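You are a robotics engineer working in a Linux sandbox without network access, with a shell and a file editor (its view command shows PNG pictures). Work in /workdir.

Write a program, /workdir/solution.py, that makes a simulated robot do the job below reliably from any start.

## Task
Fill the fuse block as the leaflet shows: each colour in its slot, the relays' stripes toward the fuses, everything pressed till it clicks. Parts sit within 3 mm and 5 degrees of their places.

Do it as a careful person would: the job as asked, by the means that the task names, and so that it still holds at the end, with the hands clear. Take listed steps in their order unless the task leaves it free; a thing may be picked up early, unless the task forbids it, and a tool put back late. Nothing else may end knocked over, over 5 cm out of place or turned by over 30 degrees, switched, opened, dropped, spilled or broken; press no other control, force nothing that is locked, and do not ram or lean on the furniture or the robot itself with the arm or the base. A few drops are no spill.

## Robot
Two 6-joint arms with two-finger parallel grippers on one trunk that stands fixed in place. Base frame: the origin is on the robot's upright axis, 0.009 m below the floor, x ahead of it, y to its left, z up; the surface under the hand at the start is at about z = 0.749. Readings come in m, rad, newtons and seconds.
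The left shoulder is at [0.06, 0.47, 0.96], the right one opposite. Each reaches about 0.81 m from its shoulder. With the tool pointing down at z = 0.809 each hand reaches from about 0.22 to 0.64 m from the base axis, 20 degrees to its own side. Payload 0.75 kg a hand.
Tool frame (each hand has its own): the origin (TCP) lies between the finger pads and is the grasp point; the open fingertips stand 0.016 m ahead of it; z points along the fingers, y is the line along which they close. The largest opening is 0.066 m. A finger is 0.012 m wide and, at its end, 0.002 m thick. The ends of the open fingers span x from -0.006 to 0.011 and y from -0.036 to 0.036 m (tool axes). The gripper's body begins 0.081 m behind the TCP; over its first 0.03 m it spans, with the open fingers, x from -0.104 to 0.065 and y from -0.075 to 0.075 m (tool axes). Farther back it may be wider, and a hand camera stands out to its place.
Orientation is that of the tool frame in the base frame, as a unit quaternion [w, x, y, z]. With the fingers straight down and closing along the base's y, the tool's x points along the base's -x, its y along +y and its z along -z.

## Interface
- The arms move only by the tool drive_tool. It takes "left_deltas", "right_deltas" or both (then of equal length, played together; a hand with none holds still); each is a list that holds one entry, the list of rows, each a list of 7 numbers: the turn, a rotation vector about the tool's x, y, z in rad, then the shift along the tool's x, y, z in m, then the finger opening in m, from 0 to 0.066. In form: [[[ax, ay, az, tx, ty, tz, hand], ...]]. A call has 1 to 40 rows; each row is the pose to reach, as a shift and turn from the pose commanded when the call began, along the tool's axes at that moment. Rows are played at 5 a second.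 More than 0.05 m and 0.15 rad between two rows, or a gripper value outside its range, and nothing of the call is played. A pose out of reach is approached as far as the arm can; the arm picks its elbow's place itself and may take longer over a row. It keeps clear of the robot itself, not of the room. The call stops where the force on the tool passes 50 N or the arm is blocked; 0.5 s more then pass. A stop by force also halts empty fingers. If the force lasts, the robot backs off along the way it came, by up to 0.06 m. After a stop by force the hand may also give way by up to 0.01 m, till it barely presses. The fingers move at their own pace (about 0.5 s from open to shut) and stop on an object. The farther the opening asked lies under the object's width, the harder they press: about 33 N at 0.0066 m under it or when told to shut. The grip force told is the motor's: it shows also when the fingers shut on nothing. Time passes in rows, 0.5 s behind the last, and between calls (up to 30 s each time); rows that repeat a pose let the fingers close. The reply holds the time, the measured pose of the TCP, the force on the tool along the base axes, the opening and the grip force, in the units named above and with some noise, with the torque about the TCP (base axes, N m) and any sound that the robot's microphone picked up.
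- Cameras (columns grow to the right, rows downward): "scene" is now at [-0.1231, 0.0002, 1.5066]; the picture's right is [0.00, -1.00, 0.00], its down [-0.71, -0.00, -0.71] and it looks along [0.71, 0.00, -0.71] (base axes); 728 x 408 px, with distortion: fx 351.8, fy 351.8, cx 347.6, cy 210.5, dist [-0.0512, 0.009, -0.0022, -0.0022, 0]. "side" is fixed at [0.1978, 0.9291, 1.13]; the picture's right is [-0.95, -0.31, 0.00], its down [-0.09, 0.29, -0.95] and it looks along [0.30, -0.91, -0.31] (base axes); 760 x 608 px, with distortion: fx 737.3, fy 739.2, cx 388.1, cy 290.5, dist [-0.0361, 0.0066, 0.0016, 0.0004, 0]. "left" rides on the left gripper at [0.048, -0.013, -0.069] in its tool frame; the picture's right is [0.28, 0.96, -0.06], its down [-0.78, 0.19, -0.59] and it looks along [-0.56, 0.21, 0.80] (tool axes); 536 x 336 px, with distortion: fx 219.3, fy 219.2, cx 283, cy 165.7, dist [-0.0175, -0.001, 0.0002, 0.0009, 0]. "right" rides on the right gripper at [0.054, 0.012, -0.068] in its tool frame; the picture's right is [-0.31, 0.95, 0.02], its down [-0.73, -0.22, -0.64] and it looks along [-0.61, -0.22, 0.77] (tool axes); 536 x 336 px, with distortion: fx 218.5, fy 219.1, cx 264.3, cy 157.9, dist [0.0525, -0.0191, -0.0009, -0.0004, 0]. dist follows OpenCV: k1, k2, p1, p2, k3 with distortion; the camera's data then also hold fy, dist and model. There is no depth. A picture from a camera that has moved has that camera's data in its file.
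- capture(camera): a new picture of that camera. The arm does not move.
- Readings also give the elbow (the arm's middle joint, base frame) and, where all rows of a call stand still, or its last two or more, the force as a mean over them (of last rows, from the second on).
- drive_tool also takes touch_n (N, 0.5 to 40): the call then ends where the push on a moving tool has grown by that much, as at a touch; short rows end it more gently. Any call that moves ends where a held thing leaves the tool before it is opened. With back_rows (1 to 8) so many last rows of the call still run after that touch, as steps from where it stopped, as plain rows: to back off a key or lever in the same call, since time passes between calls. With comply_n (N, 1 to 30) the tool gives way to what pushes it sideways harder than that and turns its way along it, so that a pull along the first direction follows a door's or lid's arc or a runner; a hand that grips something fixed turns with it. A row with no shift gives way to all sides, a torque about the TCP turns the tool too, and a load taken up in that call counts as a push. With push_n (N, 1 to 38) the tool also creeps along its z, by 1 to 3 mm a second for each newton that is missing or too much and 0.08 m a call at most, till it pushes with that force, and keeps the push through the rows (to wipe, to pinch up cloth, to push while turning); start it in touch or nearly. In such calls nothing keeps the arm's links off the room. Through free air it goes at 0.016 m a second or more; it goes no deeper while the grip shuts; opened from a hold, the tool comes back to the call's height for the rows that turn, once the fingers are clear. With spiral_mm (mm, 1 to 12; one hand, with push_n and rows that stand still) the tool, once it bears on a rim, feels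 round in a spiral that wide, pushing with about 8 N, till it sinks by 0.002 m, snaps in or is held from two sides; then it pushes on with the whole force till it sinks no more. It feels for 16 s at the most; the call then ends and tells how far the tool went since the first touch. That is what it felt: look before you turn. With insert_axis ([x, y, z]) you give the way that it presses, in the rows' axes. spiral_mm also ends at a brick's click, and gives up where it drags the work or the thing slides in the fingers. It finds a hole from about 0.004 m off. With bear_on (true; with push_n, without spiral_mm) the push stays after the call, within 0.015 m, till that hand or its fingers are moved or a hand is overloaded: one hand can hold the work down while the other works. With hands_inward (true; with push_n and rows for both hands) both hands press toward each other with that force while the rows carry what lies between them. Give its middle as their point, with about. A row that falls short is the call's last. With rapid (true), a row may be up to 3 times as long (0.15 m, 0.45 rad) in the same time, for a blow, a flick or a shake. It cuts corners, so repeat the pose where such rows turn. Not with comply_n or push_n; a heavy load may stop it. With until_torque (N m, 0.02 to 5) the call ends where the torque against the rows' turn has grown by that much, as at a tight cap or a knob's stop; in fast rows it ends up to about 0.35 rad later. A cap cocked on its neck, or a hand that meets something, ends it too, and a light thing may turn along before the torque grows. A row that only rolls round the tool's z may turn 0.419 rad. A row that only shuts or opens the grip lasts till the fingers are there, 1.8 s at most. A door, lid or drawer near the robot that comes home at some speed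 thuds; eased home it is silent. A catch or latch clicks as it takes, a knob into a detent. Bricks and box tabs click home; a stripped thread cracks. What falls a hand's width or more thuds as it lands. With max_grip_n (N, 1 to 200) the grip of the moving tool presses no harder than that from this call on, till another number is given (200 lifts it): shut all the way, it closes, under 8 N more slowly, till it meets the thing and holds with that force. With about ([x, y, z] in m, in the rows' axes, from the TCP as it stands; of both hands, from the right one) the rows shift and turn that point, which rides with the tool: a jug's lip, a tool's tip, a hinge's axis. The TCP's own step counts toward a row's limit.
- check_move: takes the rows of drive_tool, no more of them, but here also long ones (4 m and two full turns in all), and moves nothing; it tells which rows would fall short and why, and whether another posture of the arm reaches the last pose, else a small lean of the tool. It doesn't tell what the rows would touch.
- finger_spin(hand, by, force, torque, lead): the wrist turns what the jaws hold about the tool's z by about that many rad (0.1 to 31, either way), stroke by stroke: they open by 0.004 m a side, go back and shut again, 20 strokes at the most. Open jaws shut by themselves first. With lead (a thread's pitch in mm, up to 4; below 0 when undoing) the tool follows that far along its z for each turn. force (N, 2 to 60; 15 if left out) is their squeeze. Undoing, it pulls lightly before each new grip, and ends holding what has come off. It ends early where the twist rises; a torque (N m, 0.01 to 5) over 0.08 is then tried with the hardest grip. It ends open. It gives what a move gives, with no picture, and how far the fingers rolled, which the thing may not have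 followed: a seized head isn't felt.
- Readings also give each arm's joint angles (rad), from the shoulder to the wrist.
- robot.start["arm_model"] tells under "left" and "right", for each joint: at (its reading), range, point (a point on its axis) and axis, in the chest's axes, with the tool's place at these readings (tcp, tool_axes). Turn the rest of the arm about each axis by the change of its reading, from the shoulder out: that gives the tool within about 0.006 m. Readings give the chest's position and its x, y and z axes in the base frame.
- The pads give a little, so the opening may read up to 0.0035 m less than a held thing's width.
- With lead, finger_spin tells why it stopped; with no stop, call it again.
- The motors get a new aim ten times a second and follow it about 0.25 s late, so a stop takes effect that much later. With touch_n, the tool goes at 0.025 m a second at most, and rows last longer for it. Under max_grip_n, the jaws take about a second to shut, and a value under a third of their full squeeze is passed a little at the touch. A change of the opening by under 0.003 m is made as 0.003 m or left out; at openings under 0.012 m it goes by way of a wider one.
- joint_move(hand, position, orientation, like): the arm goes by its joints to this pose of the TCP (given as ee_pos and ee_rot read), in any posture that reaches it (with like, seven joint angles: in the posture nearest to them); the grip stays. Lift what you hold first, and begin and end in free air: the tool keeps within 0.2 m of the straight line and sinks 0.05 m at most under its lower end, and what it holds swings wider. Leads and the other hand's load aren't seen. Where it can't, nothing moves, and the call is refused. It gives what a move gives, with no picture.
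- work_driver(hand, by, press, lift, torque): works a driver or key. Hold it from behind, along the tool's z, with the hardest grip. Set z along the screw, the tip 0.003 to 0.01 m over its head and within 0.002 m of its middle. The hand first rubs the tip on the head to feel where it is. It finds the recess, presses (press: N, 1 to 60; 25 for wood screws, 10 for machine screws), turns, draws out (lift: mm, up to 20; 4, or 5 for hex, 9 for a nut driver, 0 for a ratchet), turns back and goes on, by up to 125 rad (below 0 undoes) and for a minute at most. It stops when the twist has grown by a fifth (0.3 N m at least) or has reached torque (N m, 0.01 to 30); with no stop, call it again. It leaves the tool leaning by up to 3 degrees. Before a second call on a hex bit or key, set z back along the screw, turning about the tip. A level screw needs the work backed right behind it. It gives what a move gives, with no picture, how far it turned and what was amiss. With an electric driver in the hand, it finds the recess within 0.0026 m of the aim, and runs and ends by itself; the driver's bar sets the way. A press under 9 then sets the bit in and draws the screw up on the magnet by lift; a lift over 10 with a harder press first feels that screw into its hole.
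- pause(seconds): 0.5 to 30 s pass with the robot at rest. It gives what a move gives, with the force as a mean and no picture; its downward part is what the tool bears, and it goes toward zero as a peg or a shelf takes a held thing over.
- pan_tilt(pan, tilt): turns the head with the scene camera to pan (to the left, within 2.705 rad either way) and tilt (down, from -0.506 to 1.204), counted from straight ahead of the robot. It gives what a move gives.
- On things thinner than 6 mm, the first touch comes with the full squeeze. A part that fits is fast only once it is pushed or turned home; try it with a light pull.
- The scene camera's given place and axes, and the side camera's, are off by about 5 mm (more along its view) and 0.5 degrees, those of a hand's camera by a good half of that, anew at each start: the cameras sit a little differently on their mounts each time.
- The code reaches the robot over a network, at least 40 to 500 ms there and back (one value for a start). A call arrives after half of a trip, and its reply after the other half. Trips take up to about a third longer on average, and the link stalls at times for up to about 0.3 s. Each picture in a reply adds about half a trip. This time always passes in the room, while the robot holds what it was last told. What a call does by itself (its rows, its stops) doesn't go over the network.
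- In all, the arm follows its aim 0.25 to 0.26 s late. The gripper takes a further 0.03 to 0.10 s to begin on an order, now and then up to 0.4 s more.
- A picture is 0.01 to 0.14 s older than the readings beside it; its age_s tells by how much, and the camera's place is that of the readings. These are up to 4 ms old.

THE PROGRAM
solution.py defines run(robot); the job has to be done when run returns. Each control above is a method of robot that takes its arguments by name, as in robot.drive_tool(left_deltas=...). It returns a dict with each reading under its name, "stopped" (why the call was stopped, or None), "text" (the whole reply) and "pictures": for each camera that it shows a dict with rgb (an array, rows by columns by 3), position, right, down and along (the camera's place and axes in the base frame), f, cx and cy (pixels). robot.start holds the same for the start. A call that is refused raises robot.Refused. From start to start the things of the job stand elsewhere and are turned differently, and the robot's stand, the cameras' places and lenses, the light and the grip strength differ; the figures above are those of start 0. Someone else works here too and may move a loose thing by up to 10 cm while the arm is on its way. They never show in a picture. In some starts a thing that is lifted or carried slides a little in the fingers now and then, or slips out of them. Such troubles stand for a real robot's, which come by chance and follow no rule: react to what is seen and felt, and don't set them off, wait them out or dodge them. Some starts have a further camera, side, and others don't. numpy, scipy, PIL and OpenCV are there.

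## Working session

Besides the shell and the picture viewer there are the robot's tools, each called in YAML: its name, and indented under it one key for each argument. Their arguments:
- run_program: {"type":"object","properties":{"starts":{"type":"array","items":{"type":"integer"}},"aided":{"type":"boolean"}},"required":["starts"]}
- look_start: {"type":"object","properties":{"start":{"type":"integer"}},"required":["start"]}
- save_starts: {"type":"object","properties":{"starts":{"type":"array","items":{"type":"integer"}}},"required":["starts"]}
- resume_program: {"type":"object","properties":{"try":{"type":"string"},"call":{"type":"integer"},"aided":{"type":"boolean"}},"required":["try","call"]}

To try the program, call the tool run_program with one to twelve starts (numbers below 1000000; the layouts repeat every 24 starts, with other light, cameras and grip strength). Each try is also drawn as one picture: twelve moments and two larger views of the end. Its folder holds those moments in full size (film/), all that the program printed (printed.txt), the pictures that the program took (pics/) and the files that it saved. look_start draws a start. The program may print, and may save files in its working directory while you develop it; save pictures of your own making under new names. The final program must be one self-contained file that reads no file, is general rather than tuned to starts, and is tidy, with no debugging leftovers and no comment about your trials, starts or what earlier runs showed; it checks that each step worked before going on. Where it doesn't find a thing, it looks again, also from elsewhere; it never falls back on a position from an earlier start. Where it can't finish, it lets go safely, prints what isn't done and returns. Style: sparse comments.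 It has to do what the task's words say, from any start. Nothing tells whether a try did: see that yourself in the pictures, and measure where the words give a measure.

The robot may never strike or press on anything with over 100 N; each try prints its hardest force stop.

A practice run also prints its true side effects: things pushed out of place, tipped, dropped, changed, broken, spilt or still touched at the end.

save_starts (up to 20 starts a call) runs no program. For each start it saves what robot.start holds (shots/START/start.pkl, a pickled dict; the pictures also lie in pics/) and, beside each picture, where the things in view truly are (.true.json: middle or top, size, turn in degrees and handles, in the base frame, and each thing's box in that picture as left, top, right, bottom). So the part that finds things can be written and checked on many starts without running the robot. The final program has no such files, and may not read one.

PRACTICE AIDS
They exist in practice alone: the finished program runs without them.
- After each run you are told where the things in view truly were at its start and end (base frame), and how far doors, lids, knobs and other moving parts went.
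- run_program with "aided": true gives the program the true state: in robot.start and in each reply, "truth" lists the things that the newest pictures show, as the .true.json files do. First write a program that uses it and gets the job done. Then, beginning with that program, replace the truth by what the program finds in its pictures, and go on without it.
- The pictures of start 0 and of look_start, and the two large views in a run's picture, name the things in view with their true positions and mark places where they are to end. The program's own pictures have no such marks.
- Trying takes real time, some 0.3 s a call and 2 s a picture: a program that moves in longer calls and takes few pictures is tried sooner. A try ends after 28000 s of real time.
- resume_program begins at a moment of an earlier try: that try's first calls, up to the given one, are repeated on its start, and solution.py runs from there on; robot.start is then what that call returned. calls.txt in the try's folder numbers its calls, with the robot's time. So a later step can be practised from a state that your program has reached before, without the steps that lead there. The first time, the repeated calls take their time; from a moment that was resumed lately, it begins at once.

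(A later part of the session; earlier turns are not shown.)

```bash
cd /workdir && cat src/40_rig.py src/50_trays.py
```

```text
# ---------------------------------------------------------------- the robot in its room

LEAFLET = Shape([slab(210, 148.5, (-2, 0)), slab((73, 196), (-115, -57), (0.4, 0.5))], 0.012)
LEAFLET_PANEL = LEAFLET.solids[1].mean(0)
LEAFLET_SLOPE = 60 * DEG
PANELS = {(-135, 36): 1, (0, 36): 0.5, (135, 36): 0.5, (-135, -92): 0.5, (0, -84): 1, (135, -86): 1}
SUPPORT_GIVE = 0.0025
TOOL_TURNS = np.concatenate([tool_turn(*(grid(np.arange(0, 360, 15), np.arange(0, 81, 10)) * DEG).T, on_top)
                             for on_top in (True, False)])


class Rig:
    """The arms, the cameras and what stands around them, with one filter over all their errors."""

    def __init__(self, robot):
        self.robot = robot
        self.arms = [Arm(robot, "left"), Arm(robot, "right")]
        n = len(ARM_SPREAD)
        # The block's place and turn, then the errors of the scene camera and of each arm.
        self.state = np.r_[0, 0, 0.74 + BLOCK_HEIGHT, np.zeros(7 + 2 * n)]
        self.doubt = np.diag(np.r_[0, 0, 0.015, 0, [0.005, 0.005, 0.01] + [0.01] * 3, ARM_SPREAD, ARM_SPREAD] ** 2)
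        self.share = {arm: slice(10 + i * n, 10 + (i + 1) * n) for i, arm in enumerate(self.arms)}
        for arm in self.arms:
            arm.error = self.state[self.share[arm]]
        self.leaflet, self.trays, self.parts, self.seated = None, [], [], {}
        self.greys = collections.defaultdict(list)

    @property
    def table(self):
        return self.state[2] - BLOCK_HEIGHT

    def block(self, state=None):
        state = self.state if state is None else state
        return pose(rot_z(state[3]), state[:3])

    def camera(self, view, state=None):
        state = self.state if state is None else state
        if view.arm is None:
            return view.given @ nudge(state[4:10])
        error = state[self.share[view.arm]]
        return view.arm.tool(view.q, error) @ view.arm.eye(error)

    def snap(self, arm=None):
        name = arm.name if arm else "scene"
        view = View(self.robot.capture(camera=name)["pictures"][name])
        view.arm, view.q = arm, arm and arm.q
        view.T, view.grey = self.camera(view), np.median(self.greys[arm] or [view.grey], 0)
        if arm:
            for side, i in itertools.product((1, -1), range(len(FINGER) - 1)):
                view.cover(view.hidden, (finger_points(FINGER[i:i + 2, 0]) + [0, arm.width / 2, 0]) * [1, side, 1], arm.eye())
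            view.hidden = cv2.dilate(view.hidden, np.ones((5, 5), np.uint8))
        return view

    def learn(self, misses, noise, gate=np.inf):
        """A Kalman step on misses(state), which should be zero; False if they are too unlikely."""
        state = self.state.copy()
        for _ in range(2):
            r, H = jacobian(lambda x: misses(state + x), len(state))
            r = r + H @ (self.state - state)
            spread = H @ self.doubt @ H.T + noise
            gain = np.linalg.solve(spread, H @ self.doubt).T
            state = self.state - gain @ r
        self.surprise = r @ np.linalg.solve(spread, r)
        if self.surprise > gate:
            return False
        self.state[:] = state
        self.doubt -= gain @ H @ self.doubt
        self.doubt = (self.doubt + self.doubt.T) / 2
        return True

    def unsettle_block(self, by):
        self.doubt[[0, 1, 3], [0, 1, 3]] += np.array([by, by, 6 * by]) ** 2

    def see_block(self, view, held=(), guess=None):
        """Measures the block's print in a view; returns the number of patches found, none if the block has moved."""
        bodies = [apply(T, kind.shape.solids[0]) for kind, T in self.seated.values()]
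        guesses = [self.block()] if guess is None else guess @ pose(p=SEATS[[1, 0, 2]] - SEATS[1])
        tracks = [(track_block(view, inv(block) @ view.T, bodies + [apply(inv(block), body) for body in held]), block)
                  for block in guesses]
        (T, noise, count), block = max(tracks, key=lambda track: track[0][2])
        if not count:
            return 0
        noise = noise + np.diag([0.0003] * 3 + [0.0015] * 3) ** 2

        def misses(state):
            return gap(self.block(state) @ T, self.camera(view, state))

        self.unsettle_block(0.0002)
        if not self.learn(misses, noise, 30):
            if guess is None or count < 6:
                return 0
            self.state[[0, 1, 3]] = *block[:2, 3], heading(block[:3, 0])
            self.unsettle_block(0.03)
            self.learn(misses, noise)
        view.T = self.camera(view)
        if count > 12 and not self.seated and not held:
            pixels = view.project(apply(self.block(), BARE_TOP))
            self.greys[view.arm].append(np.median(sample(view.rgb, pixels)[view.shows(pixels)], 0))
        return count

    def search_block(self, view):
        """Finds the block anywhere in a view."""
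        step = 0.002
        plan, seen = ground_plan(view, view.lab[..., 0].copy(), self.state[2], step / 2)
        pattern = cv2.resize(PRINT, None, None, PRINT_STEP / step, PRINT_STEP / step, cv2.INTER_AREA)
        plan, pattern = (cv2.GaussianBlur(a, (0, 0), 1) - cv2.GaussianBlur(a, (0, 0), 5) for a in (cv2.pyrDown(plan), pattern))
        for seat in self.seated:
            x, y, a, b = PATCHES[2 * seat] if seat < len(LABELS) else np.zeros(4)
            (u0, v0), (u1, v1) = ((np.array([[x - a, y - b], [x + a, y + b]]) - PRINT_CORNER) / step).astype(int)
            pattern[v0:v1, u0:u1] = 0
        plan *= seen[::2, ::2] / np.sqrt(cv2.GaussianBlur(plan ** 2, (0, 0), 5) + 4)
        _, pixel, turn = find_pattern(plan, pattern, np.arange(0, 360, 2.5) * DEG)
        block = pose(rot_z(turn), [*(AREA[0] + np.array(pixel) * step), self.state[2]])
        return self.see_block(view, guess=block)

    def search_leaflet(self, view):
        """Finds the leaflet by its six panels, then by its outline."""
        points = grid(np.arange(-204, 205, 12), np.arange(-140, 141, 14), [0]) * MM
        pattern = -sum(shade * (abs(points[:, :2] / MM - centre) < [57, 29]).all(1) for centre, shade in PANELS.items())
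        pattern = unit(pattern - pattern.mean())
        light = cv2.GaussianBlur(view.lab[..., 0], (0, 0), 2)
        tries = grid(np.arange(0.55, 0.95, 0.025), np.arange(-0.45, 0.46, 0.025), np.arange(-140, -39, 10) * DEG)
        for size in (1, 0.4, 0):
            poses = pose(rot_z(tries[:, 2]) @ rot_x(LEAFLET_SLOPE), np.insert(tries[:, :2], 2, self.table + 0.14, 1))
            seen = sample(light, view.project(apply(poses, points)))
            score = unit(seen - seen.mean(1, keepdims=True)) @ pattern
            tries = tries[score.argmax()] + grid(*[range(-3, 4)] * 3) * [0.008, 0.008, 0.05] * size
        note("leaflet", score.max())
        if score.max() > 0.55:
            self.leaflet = refine(LEAFLET, [view], poses[score.argmax()], [0.02, 0.02, 0.004, 0.01, 0.02, 0.1])[0]
        return self.leaflet is not None

    def fixtures(self, give=0.0):
        """Boxes round everything but the loose parts."""
        boxes = [(pose(p=[0, 0, 0.78]), np.array([0.2, 0.62, 0.06])), (pose(p=[1.04, 0, 0.9]), np.array([0.2, 1, 0.15]))]
        boxes += BLOCK.boxes(self.block())
        for shape, T in self.trays:
            boxes += shape.boxes(shifted(T, -UP * give))[:1] + shape.boxes(T)[1:]
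        for kind, T in self.seated.values():
            boxes += kind.shape.boxes(self.block() @ T)[:1]
        boxes.append((self.block() @ pose(p=SEATS[-1]), np.array([0.003, 0.003, STUD_HEIGHT])))
        if self.leaflet is not None:
            boxes.append((self.leaflet @ pose(p=[0, 0, -0.06]), np.array([0.213, 0.153, 0.064])))
        return boxes

    def obstacles(self, but=None):
        return self.fixtures(SUPPORT_GIVE) + [b for part in self.parts if part is not but for b in part.kind.shape.boxes(part.T)]

    def clearance(self, balls, boxes, floor=None, enough=0.03):
        """The least distance of each set of balls from the boxes and the table."""
        centres, radii = balls
        shape = centres.shape[:-2]
        centres = centres.reshape((-1,) + centres.shape[-2:]).astype(np.float32)
        room = np.minimum((centres[..., 2] - radii).min(-1) - (self.table if floor is None else floor), enough)
        low, high = ([centres[..., i] + side * np.float32(radii + enough) for i in range(3)] for side in (-1, 1))
        for T, half in boxes:
            span = abs(T[:3, :3]) @ half
            near = np.ones(centres.shape[:2], bool)
            for i in range(3):
                near &= (low[i] < float(T[i, 3] + span[i])) & (high[i] > float(T[i, 3] - span[i]))
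            row, ball = np.nonzero(near)
            out = abs((centres[row, ball] - T[:3, 3]) @ T[:3, :3]) - half
            np.minimum.at(room, row, norm(np.maximum(out, 0)) + np.minimum(out.max(-1), 0) - radii[ball])
        return room.reshape(shape)

    def go(self, arm, q, held=(), pace=1.0):
        """Swings an arm to a posture, as high over things as it takes."""
        boxes, ways = self.obstacles(), []
        lifts = np.array([(0, 0, 0), (0, -0.12, 0.03), (0, -0.25, 0.1), (0, -0.45, 0.22), (0, -0.75, 0.45), (0, -1.1, 0.7)])
        for a, b in sorted(itertools.product(np.pad(lifts, ((0, 0), (0, 3))), repeat=2), key=lambda ab: -ab[0][1] - ab[1][1]):
            knots = np.array([arm.q, arm.q + a, q + b, q])
            path = np.concatenate([np.linspace(u, v, n) for u, v, n in zip(knots, knots[1:], (6, 40, 6))])
            balls = arm.body(path, max(arm.width, arm.grip), held)
            room = self.clearance(balls, boxes, self.table + 0.035)
            start, end = (room[i] + 0.15 * norm(balls[0] - balls[0][i]).max(-1) - 0.004 for i in (0, -1))
            ways.append(((room - np.minimum(0.025, np.minimum(start, end))).min(), knots))
            if ways[-1][0] >= 0:
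                break
        if max(way[0] for way in ways) < -0.005:
            note("    tight way", mm(max(way[0] for way in ways)))
        arm.swing(max(ways, key=lambda way: way[0])[1][1:], pace)

    def use(self, arm):
        """Parks every arm but this one."""
        for other in self.arms:
            if other is not arm and not other.parked:
                self.go(other, np.array([-0.35, -0.35, 1.85, 0, 1.3, other.q[5]]))
            other.parked = other is not arm

    def viewpoints(self, arm, target, distance, raised=0.15):
        """Postures whose camera sees a point, a little above the picture's middle, and the directions it is seen from."""
        eye = arm.eye()
        T = pose(TOOL_TURNS, target - TOOL_TURNS @ apply(eye, unit(np.array([0, -raised, 1])) * distance))
        q, places = arm.solve(T), apply(T, eye[:3, 3])
        good = (arm.slack(q) > 0.06) & in_sight(target + UP * 0.004, places, self.fixtures())
        good[good] = self.clearance(arm.body(q[good], OPEN), self.obstacles(), self.table + (0.01 if self.trays else 0.04)) > 0.012
        return q[good], unit(places[good] - target)

    def look(self, arm, q):
        self.use(arm)
        arm.grip = OPEN
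        self.go(arm, q)
        return self.snap(arm)

    def overview(self, pan=0.0):
        self.use(None)
        self.robot.pan_tilt(pan=pan, tilt=0.9)
        self.robot.pause(seconds=0.5)
        return self.snap()

    def locate_block(self):
        for pan in (0, 0.3, -0.3):
            view = self.overview(pan)
            if self.search_block(view) and self.search_leaflet(view):
                return view
        raise Trouble("the block or the leaflet was not found")

    def calibrate(self, arm):
        """Learns an arm's errors from the block's print, seen in postures that differ widely."""
        done, views = [], []
        for distance in (0.2, 0.17, 0.15, 0.17, 0.14, 0.19):
            target = self.state[:3] - [0, 0.04 * arm.side, 0]
            q, sight = self.viewpoints(arm, target, distance, 0.3)
            variety = norm((q[:, None] - done)[..., 3:] * [1, 1.5, 0.35]).min(1) if done else sight[:, 2]
            done.append(q[np.argmax(variety - 0.15 * abs(q - arm.q).max(1) - 10 * np.maximum(0, 0.75 - sight[:, 2]))])
            views.append(self.look(arm, done[-1]))
            count = self.see_block(views[-1], guess=self.block()) or self.search_block(views[-1])
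            note("calibrate", arm.name, count, round(self.surprise, 1))
        return views

    def relocate_block(self, arm, hold=None):
        """Finds the block again from above it."""
        for distance in (0.22, 0.27):
            q, sight = self.viewpoints(arm, self.state[:3], distance, 0.5)
            self.go(arm, q[np.argmin(norm(sight - UP) + 0.15 * abs(q - arm.q).max(1))], hold.points() if hold else ())
            if self.search_block(self.snap(arm)):
                return True
        return False


# ---------------------------------------------------------------- the trays

PLATE = slab(85, 90, (0, 4))
TRAYS = [Shape([PLATE] + [slab(77, (y - 9.5, y + 9.5), (4, 22)) for y in (-66, -22, 22, 66)], 0.01),
         Shape([PLATE, slab(77, (41, 79), (4, 22)), slab(77, 19, (4, 22)), slab(3, (-63, -57), (4, 16))], 0.01)]
POCKETS = grid((-55, 0, 55), (0, 60), [35]) * MM


def find_trays(rig, overview, views=()):
    """The two blue trays: found by colour in an overview, then fitted to the edges in all views."""
    step = 0.002
    hue, saturation, _ = cv2.split(overview.hsv)
    plan, seen = ground_plan(overview, np.uint8((abs(hue - 218) < 25) & (saturation > 0.13)), rig.table + 0.004, step)
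    blue = cv2.morphologyEx(plan * seen, cv2.MORPH_OPEN, np.ones((3, 3)))
    blue = cv2.morphologyEx(blue, cv2.MORPH_CLOSE, cv2.getStructuringElement(cv2.MORPH_ELLIPSE, (35, 35))).astype(np.float32)
    trays = []
    for _ in TRAYS:
        score, pixel, turn = find_pattern(blue, np.ones((84, 84), np.float32), np.arange(0, 90, 5) * DEG)
        if score < 1500:
            break
        cv2.circle(blue, pixel, 75, 0, -1)
        centre = np.r_[AREA[0] + np.array(pixel) * step, rig.table]
        shown = sorted(views, key=lambda view: -view.shows(view.project(centre + TRAYS[0].points)).mean())[:3] + [overview]
        poses = pose(rot_z(np.arange(0, 360, 2) * DEG), centre)
        shifts = grid(np.arange(-30, 31, 3), np.arange(-30, 31, 3), [0]) * MM
        fits = []
        for shape in TRAYS:
            i, j = divmod(rate(shape, shown, poses, shifts).argmax(), len(shifts))
            fits.append((shape, *refine(shape, shown, shifted(poses[i], shifts[j]), [0.01, 0.01, 0.001, 1e-4, 1e-4, 0.1],
                                        boxes=BLOCK.boxes(rig.block()))))
        note("tray", score, np.round([f[2] for f in fits], 2), mm(max(fits, key=lambda fit: fit[2])[1][:3, 3] - centre))
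        trays.append(max(fits, key=lambda fit: fit[2])[:2])
    return trays
```

```bash
cd /workdir && cat src/55_parts.py src/58_leaflet.py
```

```text
# ---------------------------------------------------------------- the loose parts

COLOURS = "red", "orange", "yellow", "green", "blue", "black", "white"
RED, ORANGE, YELLOW, GREEN, BLUE, BLACK, WHITE = range(7)
PART_HUES = 5, 30, 52, 132, 218
HUES = np.array([(-2, 17), (27, 11), (54, 15), (132, 32), (218, 24)])


def tints(hue):
    """How well hues match each of the bright colours."""
    return ramp(HUES[:, 1] - abs((hue[..., None] - HUES[:, 0] + 180) % 360 - 180), -3, 3).astype(np.float32)


def find_paints(rig, view):
    """Maps of where each colour shows that the table, the trays and the block don't account for."""
    table, plate, rail, plain, gaudy = range(5)
    labels = np.zeros(view.size, np.uint8)
    bodies = [(apply(T, solid), rail if i else plate) for shape, T in rig.trays for i, solid in enumerate(shape.solids)]
    bodies += [(apply(rig.block(), BLOCK.solids[1]), rail), (apply(rig.block(), BLOCK.solids[0]), plain)]
    sheet = apply(rig.leaflet, LEAFLET.points)
    bodies += [(apply(rig.block(), SEATS[-1] + drum(12, (0, 3))), gaudy), (np.r_[sheet, np.minimum(sheet, [9, 9, rig.table])], gaudy),
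               (grid((0.1, 0.19), np.linspace(-0.62, 0.62, 30), (rig.table, rig.table + 0.06)), gaudy)]
    bodies += [(apply(rig.block() @ T, kind.shape.solids[0]), gaudy) for kind, T in rig.seated.values()]
    for points, label in bodies:
        view.cover(labels, points, value=label)
    may_be = [cv2.dilate(np.uint8(labels == label), np.ones((5, 5))) for label in range(5)]

    hue, saturation, value = cv2.split(view.hsv)
    small, bare = view.hsv[2::4, 2::4], ((labels == table) & (view.hidden == 0) & (abs(hue - 45) < 35) & (value > 0.5))[2::4, 2::4]
    weight = bare + np.float32(1e-4)
    for _ in range(3):
        wood = cv2.GaussianBlur(small * weight[..., None], (0, 0), 10) / cv2.GaussianBlur(weight, (0, 0), 10)[..., None]
        weight = (bare / (1 + norm((small - wood) / [10, 0.08, 0.4]) ** 4) + 1e-4).astype(np.float32)
    wood_hue, wood_saturation, wood_value = cv2.split(cv2.resize(wood, view.size[::-1]))
    shade = 0.3 * np.clip(1 - value / wood_value, 0, 0.5)
    richer = ramp(saturation - wood_saturation - shade + 0.02 * np.clip(abs(hue - wood_hue) - 8, 0, 40), 0.07, 0.2)
    paler = ramp(saturation / (wood_saturation + 0.01), 0.7, 0.45)

    paints = np.zeros(view.size + (7,), np.float32)
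    paints[..., :5] = tints(hue) * (ramp(saturation * np.minimum(1, 2.5 * value), 0.15, 0.35) * np.where(may_be[table], richer, 1))[..., None]
    paints[..., BLUE] *= np.where(may_be[plate], ramp(saturation, 0.5, 0.62), 1)
    neutral = ramp(saturation, 0.27, 0.17) * np.where(may_be[table], paler, 1) * (1 - may_be[rail])
    neutral *= 1 - may_be[plate] * tints(hue)[..., BLUE] * ramp(saturation, 0.08, 0.16)
    paints[..., BLACK] = np.maximum(ramp(value, 0.42, 0.28) * ramp(saturation * value, 0.2, 0.12), neutral * ramp(value, 1.1, 0.8))
    paints[..., WHITE] = neutral * ramp(value, 0.6, 0.9)
    paints[..., BLACK:] *= 1 - may_be[plain][..., None]
    paints[..., :BLACK] *= 1 - (may_be[plain] * ramp(saturation * value, 0.4, 0.25))[..., None]
    view.paints = paints * (1 - (may_be[gaudy] | view.hidden))[..., None]


def spot_paints(rig, views):
    """Places where the views agree on a part-sized patch of one colour: strength, colour, point."""
    step, heights = 0.004, rig.table + np.array([5, 14, 24, 34, 58]) * MM
    votes = []
    for z in heights:
        total, weights = 0, 5
        points = ground_points(z, step)
        for view in views:
            pixels = view.project(points)
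            weight = view.shows(pixels) * (view.depth(points) > 0.02) / np.clip(norm(points - view.T[:3, 3]), 0.15, 0.35) ** 2
            weight *= in_sight(points, view.T[:3, 3], BLOCK.boxes(rig.block())[:1] + LEAFLET.boxes(rig.leaflet)[:1])
            total, weights = total + sample(view.paints, pixels) * weight[..., None], weights + weight[..., None]
        share = (total / weights).astype(np.float32)
        votes.append(cv2.GaussianBlur(share, (0, 0), 0.006 / step) - cv2.GaussianBlur(share, (0, 0), 0.03 / step))
    votes = np.array(votes)
    peaks = np.argwhere((votes == ndimage.maximum_filter(votes, (7, 9, 9, 1))) & (votes > 0.12))
    return sorted(((votes[k, v, u, c], c, np.r_[AREA[0] + step * np.array([u, v]), heights[k]]) for k, v, u, c in peaks),
                  key=lambda spot: -spot[0])


class Kind:
    """A sort of part. Its frame lies in the middle of its body, z away from the blades."""

    def __init__(self, name, body, blades, alike, same, colours, round_=False):
        self.name, self.colours, self.round = name, colours, round_
        self.body, self.shape = Shape([body], 0.006 - 0.002 * round_), Shape([body] + blades, 0.0022)
        self.half = body.max(0)
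        self.travel = -self.shape.corners[:, 2].min() - self.half[2] if blades else STUD_HEIGHT
        self.alike, self.same = pose(alike), pose(same)
        self.core = grid(*[(-0.62, 0, 0.62) if round_ else (-0.8, -0.3, 0.3, 0.8)] * 3) * self.half

    def lean(self, T):
        """How far it is from lying or standing level."""
        up = T[2, :3]
        return np.arccos(min(1, max(*abs(up), norm(up[:2]) * self.round)))

    def agree(self, A, B):
        return np.trace((inv(B) @ A @ self.same)[:, :3, :3], 0, 1, 2).max() > 2.91

    def turns(self):
        """All the ways that the body can lie, coarsely; the square ones come first."""
        angles = grid(np.arange(0, 91, 15), np.arange(0, 180, 180 if self.round else 15), np.arange(0, 360, 10))
        tilt, roll, yaw = angles[np.argsort((angles[:, :2] % 90 > 0).sum(1), kind="stable")].T * DEG
        turns = rot_z(yaw) @ rot_x(tilt) @ rot_z(roll)
        keys = (turns * [0, 0, 1] if self.round else turns).reshape(-1, 9)
        new, kept = np.ones(len(turns), bool), []
        while new.any():
            kept.append(turns[new.argmax()])
            new &= (keys @ (kept[-1] @ self.alike[:, :3, :3]).reshape(-1, 9).T).max(1) < (0.99 if self.round else 2.975)
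        return np.array(kept)


def blade(x, y, along_x, width, z):
    a, b = (width / 2, 0.4) if along_x else (0.4, width / 2)
    return slab((x - a, x + a), (y - b, y + b), z)


HALF_TURNS = rot_z(np.array([0, np.pi]))
ROLLS = np.concatenate([rot_x(flip) @ rot_z(np.arange(0, 180, 15) * DEG) for flip in (0, np.pi)])
FUSE = Kind("fuse", slab(14.6, 4.45, 10.8), [blade(x, 0, True, 8, (-23.5, -10.8)) for x in (-8, 8)],
            np.array([np.eye(3), rot_x(np.pi)]), HALF_TURNS, (RED, ORANGE, YELLOW, GREEN, BLUE))
RELAY = Kind("relay", slab(13.8, 13.8, 12.4),
             [blade(x, y, y > 5, 6.3, (-24.5, -12.5)) for x, y in ((0, 8.7), (-8.3, 1), (8.3, 1), (0, -7.9))],
             Rotation.create_group("O").as_matrix(), np.eye(3)[None], (BLACK, WHITE))
CAN = Kind("can", drum(15, (-15.5, 15.5)), [blade(x, 0, False, 6.3, (-27.5, -15.5)) for x in (-5.9, 5.9)],
           ROLLS, HALF_TURNS, (WHITE,), True)
CAP = Kind("cap", drum(11, (-11, 11)), [], np.eye(3)[None], rot_z(np.arange(0, 360, 15) * DEG), (RED,), True)
KINDS = FUSE, RELAY, CAN, CAP
LEVEL, LOOSE = [0.004] * 3 + [0.004, 0.004, 0.2], [0.004] * 3 + [0.2] * 3
STRIPE = grid(np.linspace(-9, 9, 7), [-10.5], [12.5]) * MM


class Part:
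    """A loose part as fitted to some views: its pose, its colour and how well they bear it out."""

    def __init__(self, kind, T, share, views, boxes):
        self.kind, self.T, self.share = kind, T, share
        self.failed, self.checked = [], False
        points = apply(T, kind.core)
        seen = [(view, view.project(points[in_sight(points, view.T[:3, 3], boxes)])) for view in views]
        patches = [sample(view.hsv, pixels, None, cv2.INTER_NEAREST)[view.shows(pixels)] for view, pixels in seen if len(pixels)]
        patches = [patch.T for patch in patches if len(patch) > 5] + [np.array([[300], [0.35], [1]])]
        hue, saturation, value = np.concatenate(patches, 1)
        if kind in (FUSE, CAP):
            self.hue = np.angle(ramp(saturation, 0.4, 0.8) * np.minimum(value, 1.5) ** 2 @ np.exp(1j * hue * DEG)) / DEG
            self.colour = min(kind.colours, key=lambda colour: abs(wrap((self.hue - PART_HUES[colour]) * DEG)))
            fills = [np.mean(np.maximum(tints(h)[:, self.colour] * ramp(s, 0.3, 0.65), 0.5 * ramp(s, 0.6, 0.7))) for h, s, _ in patches]
            self.fill = ramp(max(fills), 0.1, 0.4)
        else:
            self.colour = BLACK if kind is RELAY and np.percentile(value, 25) < 0.78 else WHITE
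            self.fill = ramp(np.mean(ramp(saturation * np.minimum(value, 1), 0.3, 0.15)), 0.3, 0.7)
        self.stripe = self.stripe_evidence(views, boxes) if kind is RELAY else 0
        self.score = share + 0.15 * self.stripe + 0.1 * (kind is CAN) * ramp(share, 0.55, 0.7)
        self.worth = self.score - 0.5 * (1 - self.fill)

    def overlaps(self, other):
        points = apply(inv(self.T) @ other.T, other.kind.core)
        low, high = self.kind.shape.corners.min(0), self.kind.half
        return ((points > low) & (points < high)).all(1).mean() > 0.15

    def stripe_evidence(self, views, boxes):
        """From -1, where the views show no stripe at its place, to 1, where they do."""
        total, weights = 0, 0.5
        for view in views:
            points = apply(self.T, np.r_[STRIPE, STRIPE * [1, -1, 1]])
            pixels = view.project(points)
            weight = ramp(unit(view.T[:3, 3] - points[3]) @ self.T[:3, 2], 0.15, 0.5)
            weight *= np.mean(view.shows(pixels) & in_sight(points, view.T[:3, 3], boxes)) ** 2
            on, off = sample(view.lab, pixels)[:, 1].reshape(2, -1)
            total += weight * (2 * ramp(np.percentile(on, 25) - np.percentile(off, 75), 1, 8) - 1)
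            weights += weight
        return total / weights


def fit_part(rig, kind, views, point, colour=None, reach=0.012, known=None):
    """The likeliest part of a kind near a point, or None."""
    boxes = rig.fixtures()
    shifts = grid(*[np.arange(-reach, reach + MM, 0.002)] * 3)
    ball = (point + shifts)[:, None], np.array([kind.half.min()])
    room = rig.clearance(ball, boxes)
    shifts = shifts[(room > -0.006) & (room < 0.014)]
    if not len(shifts):
        return None
    appeal = -norm(shifts) * 5
    for view in views * (colour is not None):
        paint = cv2.GaussianBlur(view.paints[..., colour], (0, 0), 0.006 * view.f[0] / max(view.depth(point), 0.05))
        appeal += sample(paint, view.project(point + shifts)) / len(views)
    shifts = shifts[np.argsort(-appeal)[:160000 // len(kind.turns)]]
    poses = pose(kind.turns, point)
    scores = np.concatenate([rate(kind.body, views, chunk, shifts) for chunk in np.array_split(poses, 16)])
    poses = shifted(poses, shifts[scores.argmax(1)])[np.argsort(-scores.max(1))]
    square = abs(poses[:, 2, :3]).max(1) > 0.999

    parts = []
    for spread, starts in ((LEVEL, poses[square][:5]), (LOOSE, np.r_[poses[square][:2], poses[~square][:4]])):
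        bodies = sorted((refine(kind.body, views, T, spread, boxes=boxes) for T in starts), key=lambda body: -body[1])
        tries = np.concatenate([T @ kind.alike for T, _ in bodies[:3 if kind is FUSE else 1]])
        for T in tries[apply(tries, kind.shape.corners)[..., 2].min(1) > rig.table - 0.009] if bodies[0][1] > 0.33 else ():
            T, share = refine(kind.shape, views, T, spread, boxes=boxes, reaches=(3, 2, 2))
            if spread is LOOSE:
                points = apply(T, kind.shape.points)
                propped = rig.clearance((points, np.zeros(len(points))), boxes, 0) < 0.006
                share -= 0.1 - 0.085 * propped * ramp(kind.lean(T), 4 * DEG, 8 * DEG)
            parts.append(Part(kind, T, share, views, boxes))
            parts[-1].score += 0.03 * (known is not None and kind.agree(T, known))
    if not parts:
        return None
    best = max(parts, key=lambda part: part.score)
    rivals = [part.score for part in parts if not kind.agree(part.T, best.T)]
    best.margin = best.score - max(rivals, default=0)
    return best


def views_of(rig, views, point, count):
    """A few of the views that show a point well, from sides that differ, cut down to its surroundings."""
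    ring = point + grid((-0.016, 0, 0.016), (-0.016, 0, 0.016), [0.004])
    boxes = rig.fixtures()
    places = np.array([view.T[:3, 3] for view in views])
    worth = np.array([np.mean(view.shows(view.project(ring)) & (view.depth(ring) > 0.03)) for view in views]) ** 3
    worth *= in_sight(ring, places[:, None], boxes).mean(1) * [view.f[0] for view in views] / norm(places - point)
    chosen = []
    while len(chosen) < count and worth.max() > 100:
        i = worth.argmax()
        chosen.append(views[i].around(point))
        worth *= ramp(norm(unit(places - point) - unit(places[i] - point)), 0.01, 0.4) ** 0.5
    return chosen


def find_parts(rig, views, spots, wanted):
    """The known parts and those that the views bear out at these spots, none overlapping a better one."""
    parts = list(rig.parts)
    for strength, colour, point in spots:
        for kind in KINDS:
            sure = [part for part in parts if part.worth > 0.72]
            lacking = wanted - collections.Counter((part.kind, part.colour) for part in sure)
            if (colour not in kind.colours or not any(k is kind and abs(c - colour) <= 1 for k, c in lacking)
                    or any(norm(apply(part.T, part.kind.shape.points) - point).min() < 0.012 for part in sure)):
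                continue
            shown = views_of(rig, views, point, 4)
            part = fit_part(rig, kind, shown, point, colour if strength else None) if len(shown) > 1 else None
            if part and part.worth > 0.5:
                parts.append(part)
    kept = []
    for part in sorted(parts, key=lambda part: -part.worth):
        spare = sum(other.kind is part.kind for other in kept) >= sum(n for (k, _), n in wanted.items() if k is part.kind)
        if not (spare and part.worth < 0.65 or any(part.overlaps(other) or other.overlaps(part) for other in kept)):
            kept.append(part)
    return kept


# ---------------------------------------------------------------- the leaflet

SOCKETS = [RELAY] * 5 + [CAN] + [FUSE] * 11 + [CAP]
HUES_FROM_CAP = np.array([0, 15, 45, 132, 218])


def read_panel(view, leaflet):
    """The colour of each seat in the leaflet's view from above, or None if it isn't plain."""
    step = 0.0005
    xs, ys = np.arange(-0.11, 0.11, step), np.arange(-0.075, 0.075, step)
    pixels = view.project(apply(leaflet, LEAFLET_PANEL + grid([0], ys, xs)[:, ::-1])).reshape(len(ys), len(xs), 2)
    sheet, seen = sample(view.rgb, pixels).astype(np.float32), view.shows(pixels)
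    light = np.where(seen, sheet.max(2) / np.percentile(sheet, 80) - 0.6, 0).astype(np.float32)
    fits = []
    for scale in np.arange(0.33, 0.48, 0.015) / step:
        X, Y = np.meshgrid(*(np.arange(-round(half * scale), round(half * scale) + 1) / scale for half in (0.165, 0.09)))
        pattern = np.where((abs(X) < 0.145) & (abs(Y) < 0.071), -1, 1).astype(np.float32)
        for (x, y, _), kind in zip(SEATS, SOCKETS):
            pattern[(abs(X - x) < kind.half[0]) & (abs(Y - y) < kind.half[1])] = 0 if kind is RELAY else 3
        fits.append((*find_pattern(light, pattern / norm(pattern.ravel()), np.arange(-6, 7, 2) * DEG), scale))
    _, centre, turn, scale = max(fits)

    def patch(points):
        pixels = centre + (points @ rot_z(turn).T)[:, :2] * scale
        return sample(sheet, pixels)[sample(np.uint8(seen), pixels, 0) > 0]

    paper = np.median(patch(grid(np.arange(-0.14, 0.15, 0.01), (-0.087, 0.087), [0])), 0)
    patches = [patch(seat + grid(np.arange(-8, 9), np.arange(-8, 9), [0]) * MM) / paper for seat in SEATS]
    if min(map(len, patches)) < 150:
        return None
    strongest = [rgb[np.argsort(np.ptp(rgb, axis=1))[-50:]].mean(0) for rgb in patches]
    hue, saturation, _ = cv2.cvtColor(np.float32([strongest]), cv2.COLOR_RGB2HSV)[0].T
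    bright = abs(wrap((hue[:, None] - hue[-1] - HUES_FROM_CAP) * DEG)).argmin(1)
    colours = [WHITE if np.median(rgb) > 0.5 else BLACK for rgb in patches]
    colours = np.where((saturation > 0.35) & [kind is not RELAY for kind in SOCKETS], bright, colours).tolist()
    return colours if all(colour in kind.colours for colour, kind in zip(colours, SOCKETS)) else None


def read_leaflet(rig):
    for distance, arm in itertools.product((0.18, 0.22, 0.15, 0.26), rig.arms[::-1]):
        q, sight = rig.viewpoints(arm, apply(rig.leaflet, LEAFLET_PANEL + [0, 0, 0.01]), distance, 0.5)
        if len(q):
            view = rig.look(arm, q[np.argmax(sight @ rig.leaflet[:3, 2] - 0.02 * abs(q - arm.q).max(1))])
            colours = read_panel(view, rig.leaflet)
            if colours:
                return colours
    raise Trouble("the leaflet could not be read")
```

```bash
cd /workdir && cat src/60_plan.py src/70_hold.py
```

```text
# ---------------------------------------------------------------- choosing grips and stopovers

PAD = np.array([(x, 0, z) for x, z in grid(np.arange(-9, 10), np.arange(3.5, 16)) if abs(x - 0.5) < 10.6 - 0.32 * z]) * MM
SLANTS = np.array([0, 10, 20, 28, 34, 38, 41, 44, 47, 50, 54, 60, 70, 80, 90, 100, 110, 120, 128, 135, 142]) * DEG
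STOPOVER, HOPELESS = 4, 30
PICK_GAPS, SEAT_GAP, SEAT_LEAN = (0.006, 0.013), (0.004,), 6 * DEG
Take = collections.namedtuple("Take", "cost arm approach opening grip width firm")


class Grips:
    """Every way to hold a kind of part: the tool's pose in the part's frame, the width and a cost."""

    def __init__(self, poses, width, cost, firm):
        self.poses, self.width, self.cost, self.firm = map(np.array, (poses, width, cost, firm))


def pinch(frame, face, width, across, along, firm=True, slants=SLANTS):
    """Grips that close along a frame's y on two faces."""
    slants = np.r_[slants, -slants[1:]]
    turns = np.concatenate([tool_turn(0, slants, on_top) for on_top in (True, False)])[:, None]
    poses = pose(turns, grid(across, [0], along) * MM - turns @ PAD_MIDDLE).reshape(-1, 4, 4)
    pad = apply(poses, PAD)[..., ::2]
    touch = ramp((face - abs(pad)).min(-1), -0.5 * MM, 0.5 * MM)
    middle = (pad * touch[..., None]).sum(1) / (touch.sum(1, keepdims=True) + 1e-6)
    cost = 2.5 * (1 - touch.sum(1) / touch.sum(1).max()) + 120 * abs(middle[:, 0]) + 50 * abs(middle[:, 1] + 0.002 * firm)
    return frame @ poses, np.full(len(cost), width), cost + 3 * (not firm), np.full(len(cost), firm)


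@functools.cache
def grips_of(kind):
    x, y, z = kind.half
    if kind is FUSE:
        sets = [pinch(pose(rot_z(np.pi / 2)), (y, z), 2 * x, np.arange(-4, 4.1, 1), (-4, -1, 2, 5)),
                pinch(pose(), (x, z), 2 * y, [0], (-1, 2, 5), slants=SLANTS[:11])]
        sets += [pinch(pose(rot_x(np.pi / 2) @ rot_y(flip), [side, 0, -0.0064]), (0.004, 0.002), 0.0343, (-2, 0, 2),
                       np.arange(1, 5), False, SLANTS[:10]) for side in (-0.007, 0.007) for flip in (0, np.pi)]
    elif kind is RELAY:
        sets = [pinch(pose(rot_z(a)), (x, z), 2 * y, (-8, -4, 0, 4, 8), (-1, 3, 7)) for a in (0, np.pi / 2)]
    else:
        sets = [pinch(pose(rot_z(a)), (0.003, z), 2 * y, (-3, 0, 3), (0.1 * z / MM, 0.5 * z / MM))
                for a in np.arange(0, 180, 15) * DEG]
    return Grips(*map(np.concatenate, zip(*sets)))


def effort(rig, arm, T, width, boxes, lean, gaps):
    """What it costs to have the tool at these poses, leaning by up to `lean` if it must: costs, poses, openings."""
    cost, opening = np.full(len(T), np.inf), width + gaps[0]
    T, angle = arm.lean_to_reach(T)
    i = np.flatnonzero((angle <= lean) & (T[:, 2, 2] < -0.5))
    q = arm.solve(T[i])
    slack = np.minimum(arm.slack(q), arm.slack(arm.solve(shifted(T[i], UP * 0.03))))
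    i, q, slack = i[slack > 0.01], q[slack > 0.01], slack[slack > 0.01]
    room = 1
    for play in gaps * (len(i) > 0):
        span = np.minimum(width[i] * (1 + np.sin(angle[i])) + play, OPEN)
        room = np.minimum(room, rig.clearance(arm.body(q, span), boxes, rig.table - SUPPORT_GIVE, 0.008))
        price = np.interp(room, [-0.003, 0, 0.003, 0.008], [15, 2.5, 0.2, 0], np.inf) + 150 * (gaps[-1] - play)
        price += 15 * angle[i] + ramp(slack, 0.15, 0.01)
        opening[i], cost[i] = np.where(price < cost[i], span, opening[i]), np.minimum(price, cost[i])
    return cost, T, opening


def resting(kind):
    """The turns in which a part can be set down, and the risk of each."""
    sides = {FUSE: (0, 180), RELAY: (0, 90, 180, 270), CAN: range(0, 360, 30), CAP: ()}[kind]
    faces = [(rot_x(np.pi / 2) @ rot_z(roll * DEG), 0) for roll in sides] + [(np.eye(3), 0.5)] * (kind in (RELAY, CAP))
    yaws = np.arange(0, 360, 30 if kind.round else 20) * DEG
    return np.concatenate([rot_z(yaws) @ R for R, _ in faces]), np.repeat([risk for _, risk in faces], len(yaws))


class Route:
    """The ways for a kind of part into a seat, straight or by way of a free spot on the table."""

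    def __init__(self, rig, kind, seat):
        self.rig, self.kind, self.seat, self.grips = rig, kind, seat, grips_of(kind)
        self.homes = pose(p=SEATS[seat] + UP * kind.half[2]) @ kind.same
        self.finish = {arm: self.seating(arm, self.grips).min(0) + self.grips.cost for arm in rig.arms}

    def efforts(self, arm, places, grips, wanted, lean=0.0, gaps=(0.012,), but=None):
        """The cost of each wanted pair of a place of the part and a grip."""
        down = places[:, 2, :3] @ grips.poses[:, :3, 2].T < -0.5
        i, j = np.nonzero(wanted & down)
        cost, boxes = np.full(down.shape, np.inf), self.rig.obstacles(but)
        for k in np.array_split(np.arange(len(i)), len(i) // 2000 + 1):
            T = places[i[k]] @ grips.poses[j[k]]
            cost[i[k], j[k]] = effort(self.rig, arm, T, grips.width[j[k]], boxes, lean, gaps)[0]
        return cost

    def seating(self, arm, grips):
        cost = self.efforts(arm, self.rig.block() @ self.homes, grips, grips.firm & (grips.cost < 2.5), SEAT_LEAN, SEAT_GAP)
        return cost + 1.5 * (1 - unit(apply(grips.poses, arm.eye()[:3, 3]))[:, 2])

    def stopovers(self):
        """Poses on the table and what the rest of the way costs from each."""
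        rig, grips = self.rig, self.grips
        spots = grid(np.arange(0.27, 0.46, 0.01), np.arange(-0.2, 0.21, 0.01), [rig.table + 0.01])
        room = rig.clearance((spots[:, None], np.zeros(1)), rig.obstacles(), 0, 0.065)
        spot = spots[np.argmax(6 * room - np.max([norm(spots - arm.shoulder) for arm in rig.arms], 0))]
        turns, risk = resting(self.kind)
        places = pose(turns, spot)
        places[:, 2, 3] = rig.table - (turns[:, 2] @ self.kind.shape.corners.T).min(1)
        onward = HOPELESS + 3 * turns[:, 0, 2] + np.random.rand(len(places))
        for arm, finish in self.finish.items():
            cost = self.efforts(arm, places, grips, self.promising(places, finish)) + finish
            onward = np.minimum(onward, cost.min(1))
        return places, onward + risk + STOPOVER

    def promising(self, places, cost):
        """For each place, some of the cheaper grips that keep the fingertips off the table."""
        tips = apply(self.grips.poses, finger_points(FINGER[:1, 0]))
        fit = (np.einsum("pi,gti->pgt", places[:, 2, :3], tips).min(2) + places[:, 2, 3:] > self.rig.table) & np.isfinite(cost)
        fit &= places[:, 2, :3] @ self.grips.poses[:, :3, 2].T < -0.6
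        return fit & (np.where(fit, cost, np.inf).argsort(1).argsort(1) < 15000 // len(places))

    def start(self, part):
        """The best way to take a part: its cost, the arm, the tool's pose in the part's frame, the width and the opening."""
        grips, lean, options = self.grips, (22 if self.kind is RELAY else 7) * DEG, []
        takes = {arm: self.efforts(arm, part.T[None], grips, True, lean, PICK_GAPS, part)[0] for arm in self.rig.arms}
        for arm, take in takes.items():
            take += sum(2 * ramp(norm((grips.poses - failed)[:, :3, :3]).max(1), 0.3, 0) for failed in part.failed)
            options.append((take + self.finish[arm], arm))
        if min(cost.min() for cost, _ in options) > min((take + grips.cost).min() for take in takes.values()) + STOPOVER:
            places, onward = self.stopovers
            best = np.argsort(onward)[:60]
            for arm, take in takes.items():
                put = self.efforts(arm, places[best], grips, self.promising(places[best], take + grips.cost))
                options.append(((put + onward[best, None]).min(0) + take + grips.cost, arm))
        cost, arm = min(options, key=lambda option: option[0].min())
        i = [cost.argmin()]
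        _, T, opening = effort(self.rig, arm, part.T @ grips.poses[i], grips.width[i], self.rig.obstacles(part), lean, PICK_GAPS)
        return Take(cost.min(), arm, inv(part.T) @ T[0], opening[0], grips.poses[i[0]], grips.width[i[0]], grips.firm[i[0]])

    def destination(self, hold, seat_allowed):
        """Where a held part goes next: its home in the block's frame, or else a pose on the table."""
        grip = Grips([inv(hold.T)], [hold.width], [0], [hold.firm and seat_allowed])
        seating = self.seating(hold.arm, grip)[:, 0]
        if seating.min() > STOPOVER:
            places, onward = self.stopovers
            put = self.efforts(hold.arm, shifted(places, UP * 0.002), grip, True, 3 * DEG)[:, 0] + onward
            if put.min() < seating.min():
                return None, places[put.argmin()]
        return self.homes[seating.argmin()] if np.isfinite(seating.min()) else None, None


# ---------------------------------------------------------------- handling a part

STEADY, SLIPPED = [0.0005, 0.0005, 0.0005, 0.003, 0.003, 0.003], [0.002, 0.0006, 0.002, 0.005, 0.02, 0.005]


class Lost(Trouble):
    """The part has left the fingers."""


class Hold:
    """A part in a hand; T is its pose in the tool frame."""

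    def __init__(self, rig, part, take):
        self.rig, self.part, self.kind = rig, part, part.kind
        self.arm, self.width, self.firm, self.T = take.arm, take.width, take.firm, inv(take.grip)

    def points(self):
        return apply(self.T, self.kind.shape.corners)

    def pose(self):
        return self.arm.tool() @ self.T

    def pick(self, take):
        rig, arm, part = self.rig, self.arm, self.part
        rig.use(arm)
        arm.grip = take.opening
        rig.go(arm, arm.posture(shifted(part.T @ take.approach, UP * 0.034)))
        view = rig.snap(arm)
        T, share = refine(self.kind.shape, [view], part.T, [0.002] * 3 + [0.003] * 3, boxes=rig.fixtures(),
                          reaches=(7, 4, 3, 2), play=0.0003)
        note("  hover", round(share, 2), mm(T[:3, 3] - part.T[:3, 3]), film(view, self.kind, T))
        if share < 0.3:
            raise Trouble("the part is not where it was seen")
        grasp = T @ take.approach
        arm.settle(shifted(grasp, UP * 0.018), 0.0012, 3)
        arm.settle(grasp, 0.0015, 2, 0.006, 0.001)
        arm.jaws(0.0)
        note("  shut", mm(arm.width - self.width), mm(gap(arm.tool(), grasp)))
        if abs(arm.width + 0.001 - self.width) > (0.004 if norm(gap(take.grip, take.approach)[3:]) < 0.1 else 0.012):
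            arm.jaws(take.opening)
            arm.line(shifted(arm.tool(), UP * 0.04))
            raise Trouble("the grip missed")
        self.T = pose(p=(apply(inv(arm.tool()) @ grasp, PAD_MIDDLE) - PAD_MIDDLE) * [1, 0, 1]) @ self.T
        rig.parts.remove(part)

    def lift(self, by=0.045):
        self.arm.line(shifted(self.arm.tool(), UP * by))
        self.feel()

    def feel(self):
        if self.arm.width < self.width - 0.005 or "left the" in self.arm.reply["text"]:
            raise Lost("the part slipped out")

    def carry(self, T):
        """Takes the part to a pose in free air."""
        try:
            self.rig.go(self.arm, self.arm.posture(T @ inv(self.T)), self.points(), 0.7)
        finally:
            self.feel()

    def examine(self):
        """Measures how the part sits in the fingers; returns the view."""
        kind, view = self.kind, self.rig.snap(self.arm)
        views = [view.placed(self.arm.eye())]
        T, share = refine(kind.shape, views, self.T, STEADY, reaches=(5, 4, 3, 2), play=0.0002)
        if share < 0.55:
            slides = pose(p=PAD_MIDDLE) @ pose(rot_y(np.arange(-40, 41, 2.5) * DEG)) @ pose(p=-PAD_MIDDLE) @ self.T
            shifts = grid(np.arange(-8, 9), [0], np.arange(-8, 9)) * MM
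            scores = rate(kind.shape, views, slides, shifts) - 8 * norm(shifts) - abs(np.linspace(-0.2, 0.2, len(slides)))[:, None]
            i, j = divmod(scores.argmax(), len(shifts))
            slid, better = refine(kind.shape, views, shifted(slides[i], shifts[j]), SLIPPED, play=0.0002)
            note("    wide", round(share, 2), round(better, 2), mm(gap(self.T, slid)))
            if better > share + 0.2:
                T, share = slid, better
        if kind is RELAY:
            turned = T @ pose(rot_z(np.arange(4) * np.pi / 2))
            stripes = [Part(kind, U, share, views, ()).stripe for U in turned]
            stripes[0] < max(stripes) and note("    stripes", np.round(stripes, 2))
            T = turned[np.argmax(stripes)] if max(stripes) > max(0.2, stripes[0] + 0.5) else T
        note("  held", round(share, 2), mm(T[:3, 3] - self.T[:3, 3]), (turn_of(T[:3, :3] @ self.T[:3, :3].T) / DEG).round(1), film(views[0], kind, T))
        self.T = T
        return view

    def release(self, play):
        arm = self.arm
        arm.jaws(min(OPEN, self.width + play))
        arm.line(shifted(arm.tool(), UP * 0.04))

    def set_down(self, place):
        arm = self.arm
        self.carry(shifted(place, UP * 0.03))
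        arm.settle(shifted(place, UP * 0.006) @ inv(self.T), 0.002, 2)
        arm.line(shifted(place, -UP * 0.001) @ inv(self.T), 0.003)
        self.feel()
        note("  down", mm(self.pose()[:3, 3] - place[:3, 3]))
        self.release(0.012)
        self.part.T, self.part.checked, self.part.failed = place, False, []
        self.rig.parts.append(self.part)

    def height(self):
        """How far the part's body stands above the block."""
        return apply(self.pose(), -UP * self.kind.half[2])[2] - self.rig.state[2]

    def over(self, home, height):
        """The tool's pose that has the blades' tips over their slots."""
        goal, tips = shifted(self.rig.block() @ home, UP * height), UP * self.kind.shape.corners[:, 2].min()
        T = goal @ inv(self.T)
        for _ in range(3):
            T = self.arm.lean_to_reach(T[None])[0][0]
            T = shifted(T, apply(goal, tips) - apply(T @ self.T, tips))
        return T

    def sight(self):
        view = self.examine()
        self.rig.unsettle_block(0.0006)
        before = self.rig.state[:4].copy()
        count = self.rig.see_block(view, [apply(self.pose(), self.kind.shape.corners)])
        note("  block", count, round(self.rig.surprise, 1), mm(self.rig.state[:4] - before))
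        return count

    def started(self):
        note("  height", mm(self.height() - self.kind.travel), mm(apply(inv(self.rig.block() @ self.home) @ self.pose(), UP * self.kind.shape.corners[:, 2].min())[:2]), self.arm.clicked)
        return self.arm.clicked or self.height() < self.kind.travel - 0.003

    def feed(self, home):
        """Lowers the part into its socket, feeling about for it if need be; True once it has gone in a little."""
        arm, travel = self.arm, self.kind.travel
        arm.settle(self.over(home, travel + 0.0035), 0.0007, 3)
        arm.line(self.over(home, travel - 0.006), 0.002)
        for radius in (0.0015, 0.003, 0.0045):
            if self.started():
                return True
            a = np.linspace(0, 4 * np.pi, 20)
            circle = np.c_[np.cos(a), np.sin(a), 0 * a] * radius * np.minimum(1, 1.5 * np.sin(a / 4))[:, None]
            arm.follow(arm.posture(shifted(self.over(home, travel - 0.006), circle)), 1)
        return self.started()

    def press(self):
        """Pushes harder and harder until the click."""
        arm = self.arm
        for force in (12, 20, 27, 33, 38, 43):
            if arm.clicked or arm.reply["stopped"]:
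                break
            arm.follow([arm.q] * 2, force)
            note("  press", force, mm(self.height()), arm.reply[arm.name + "_contact_force"], arm.clicked)
        arm.relax()
        return arm.clicked

    def insert(self, home):
        rig, arm, travel = self.rig, self.arm, self.kind.travel
        self.home = home
        for _ in range(3):
            self.carry(shifted(rig.block() @ home, UP * (travel + 0.036)))
            if self.sight():
                break
            rig.relocate_block(arm, self)
        arm.clicked = False
        for _ in range(3):
            arm.line(self.over(home, travel + 0.009))
            self.feel()
            self.sight()
            if self.feed(home) and self.press():
                return
            note("  FAILED", film(rig.snap(arm), self.kind, self.pose()))
        raise Trouble("the part would not go in")
```

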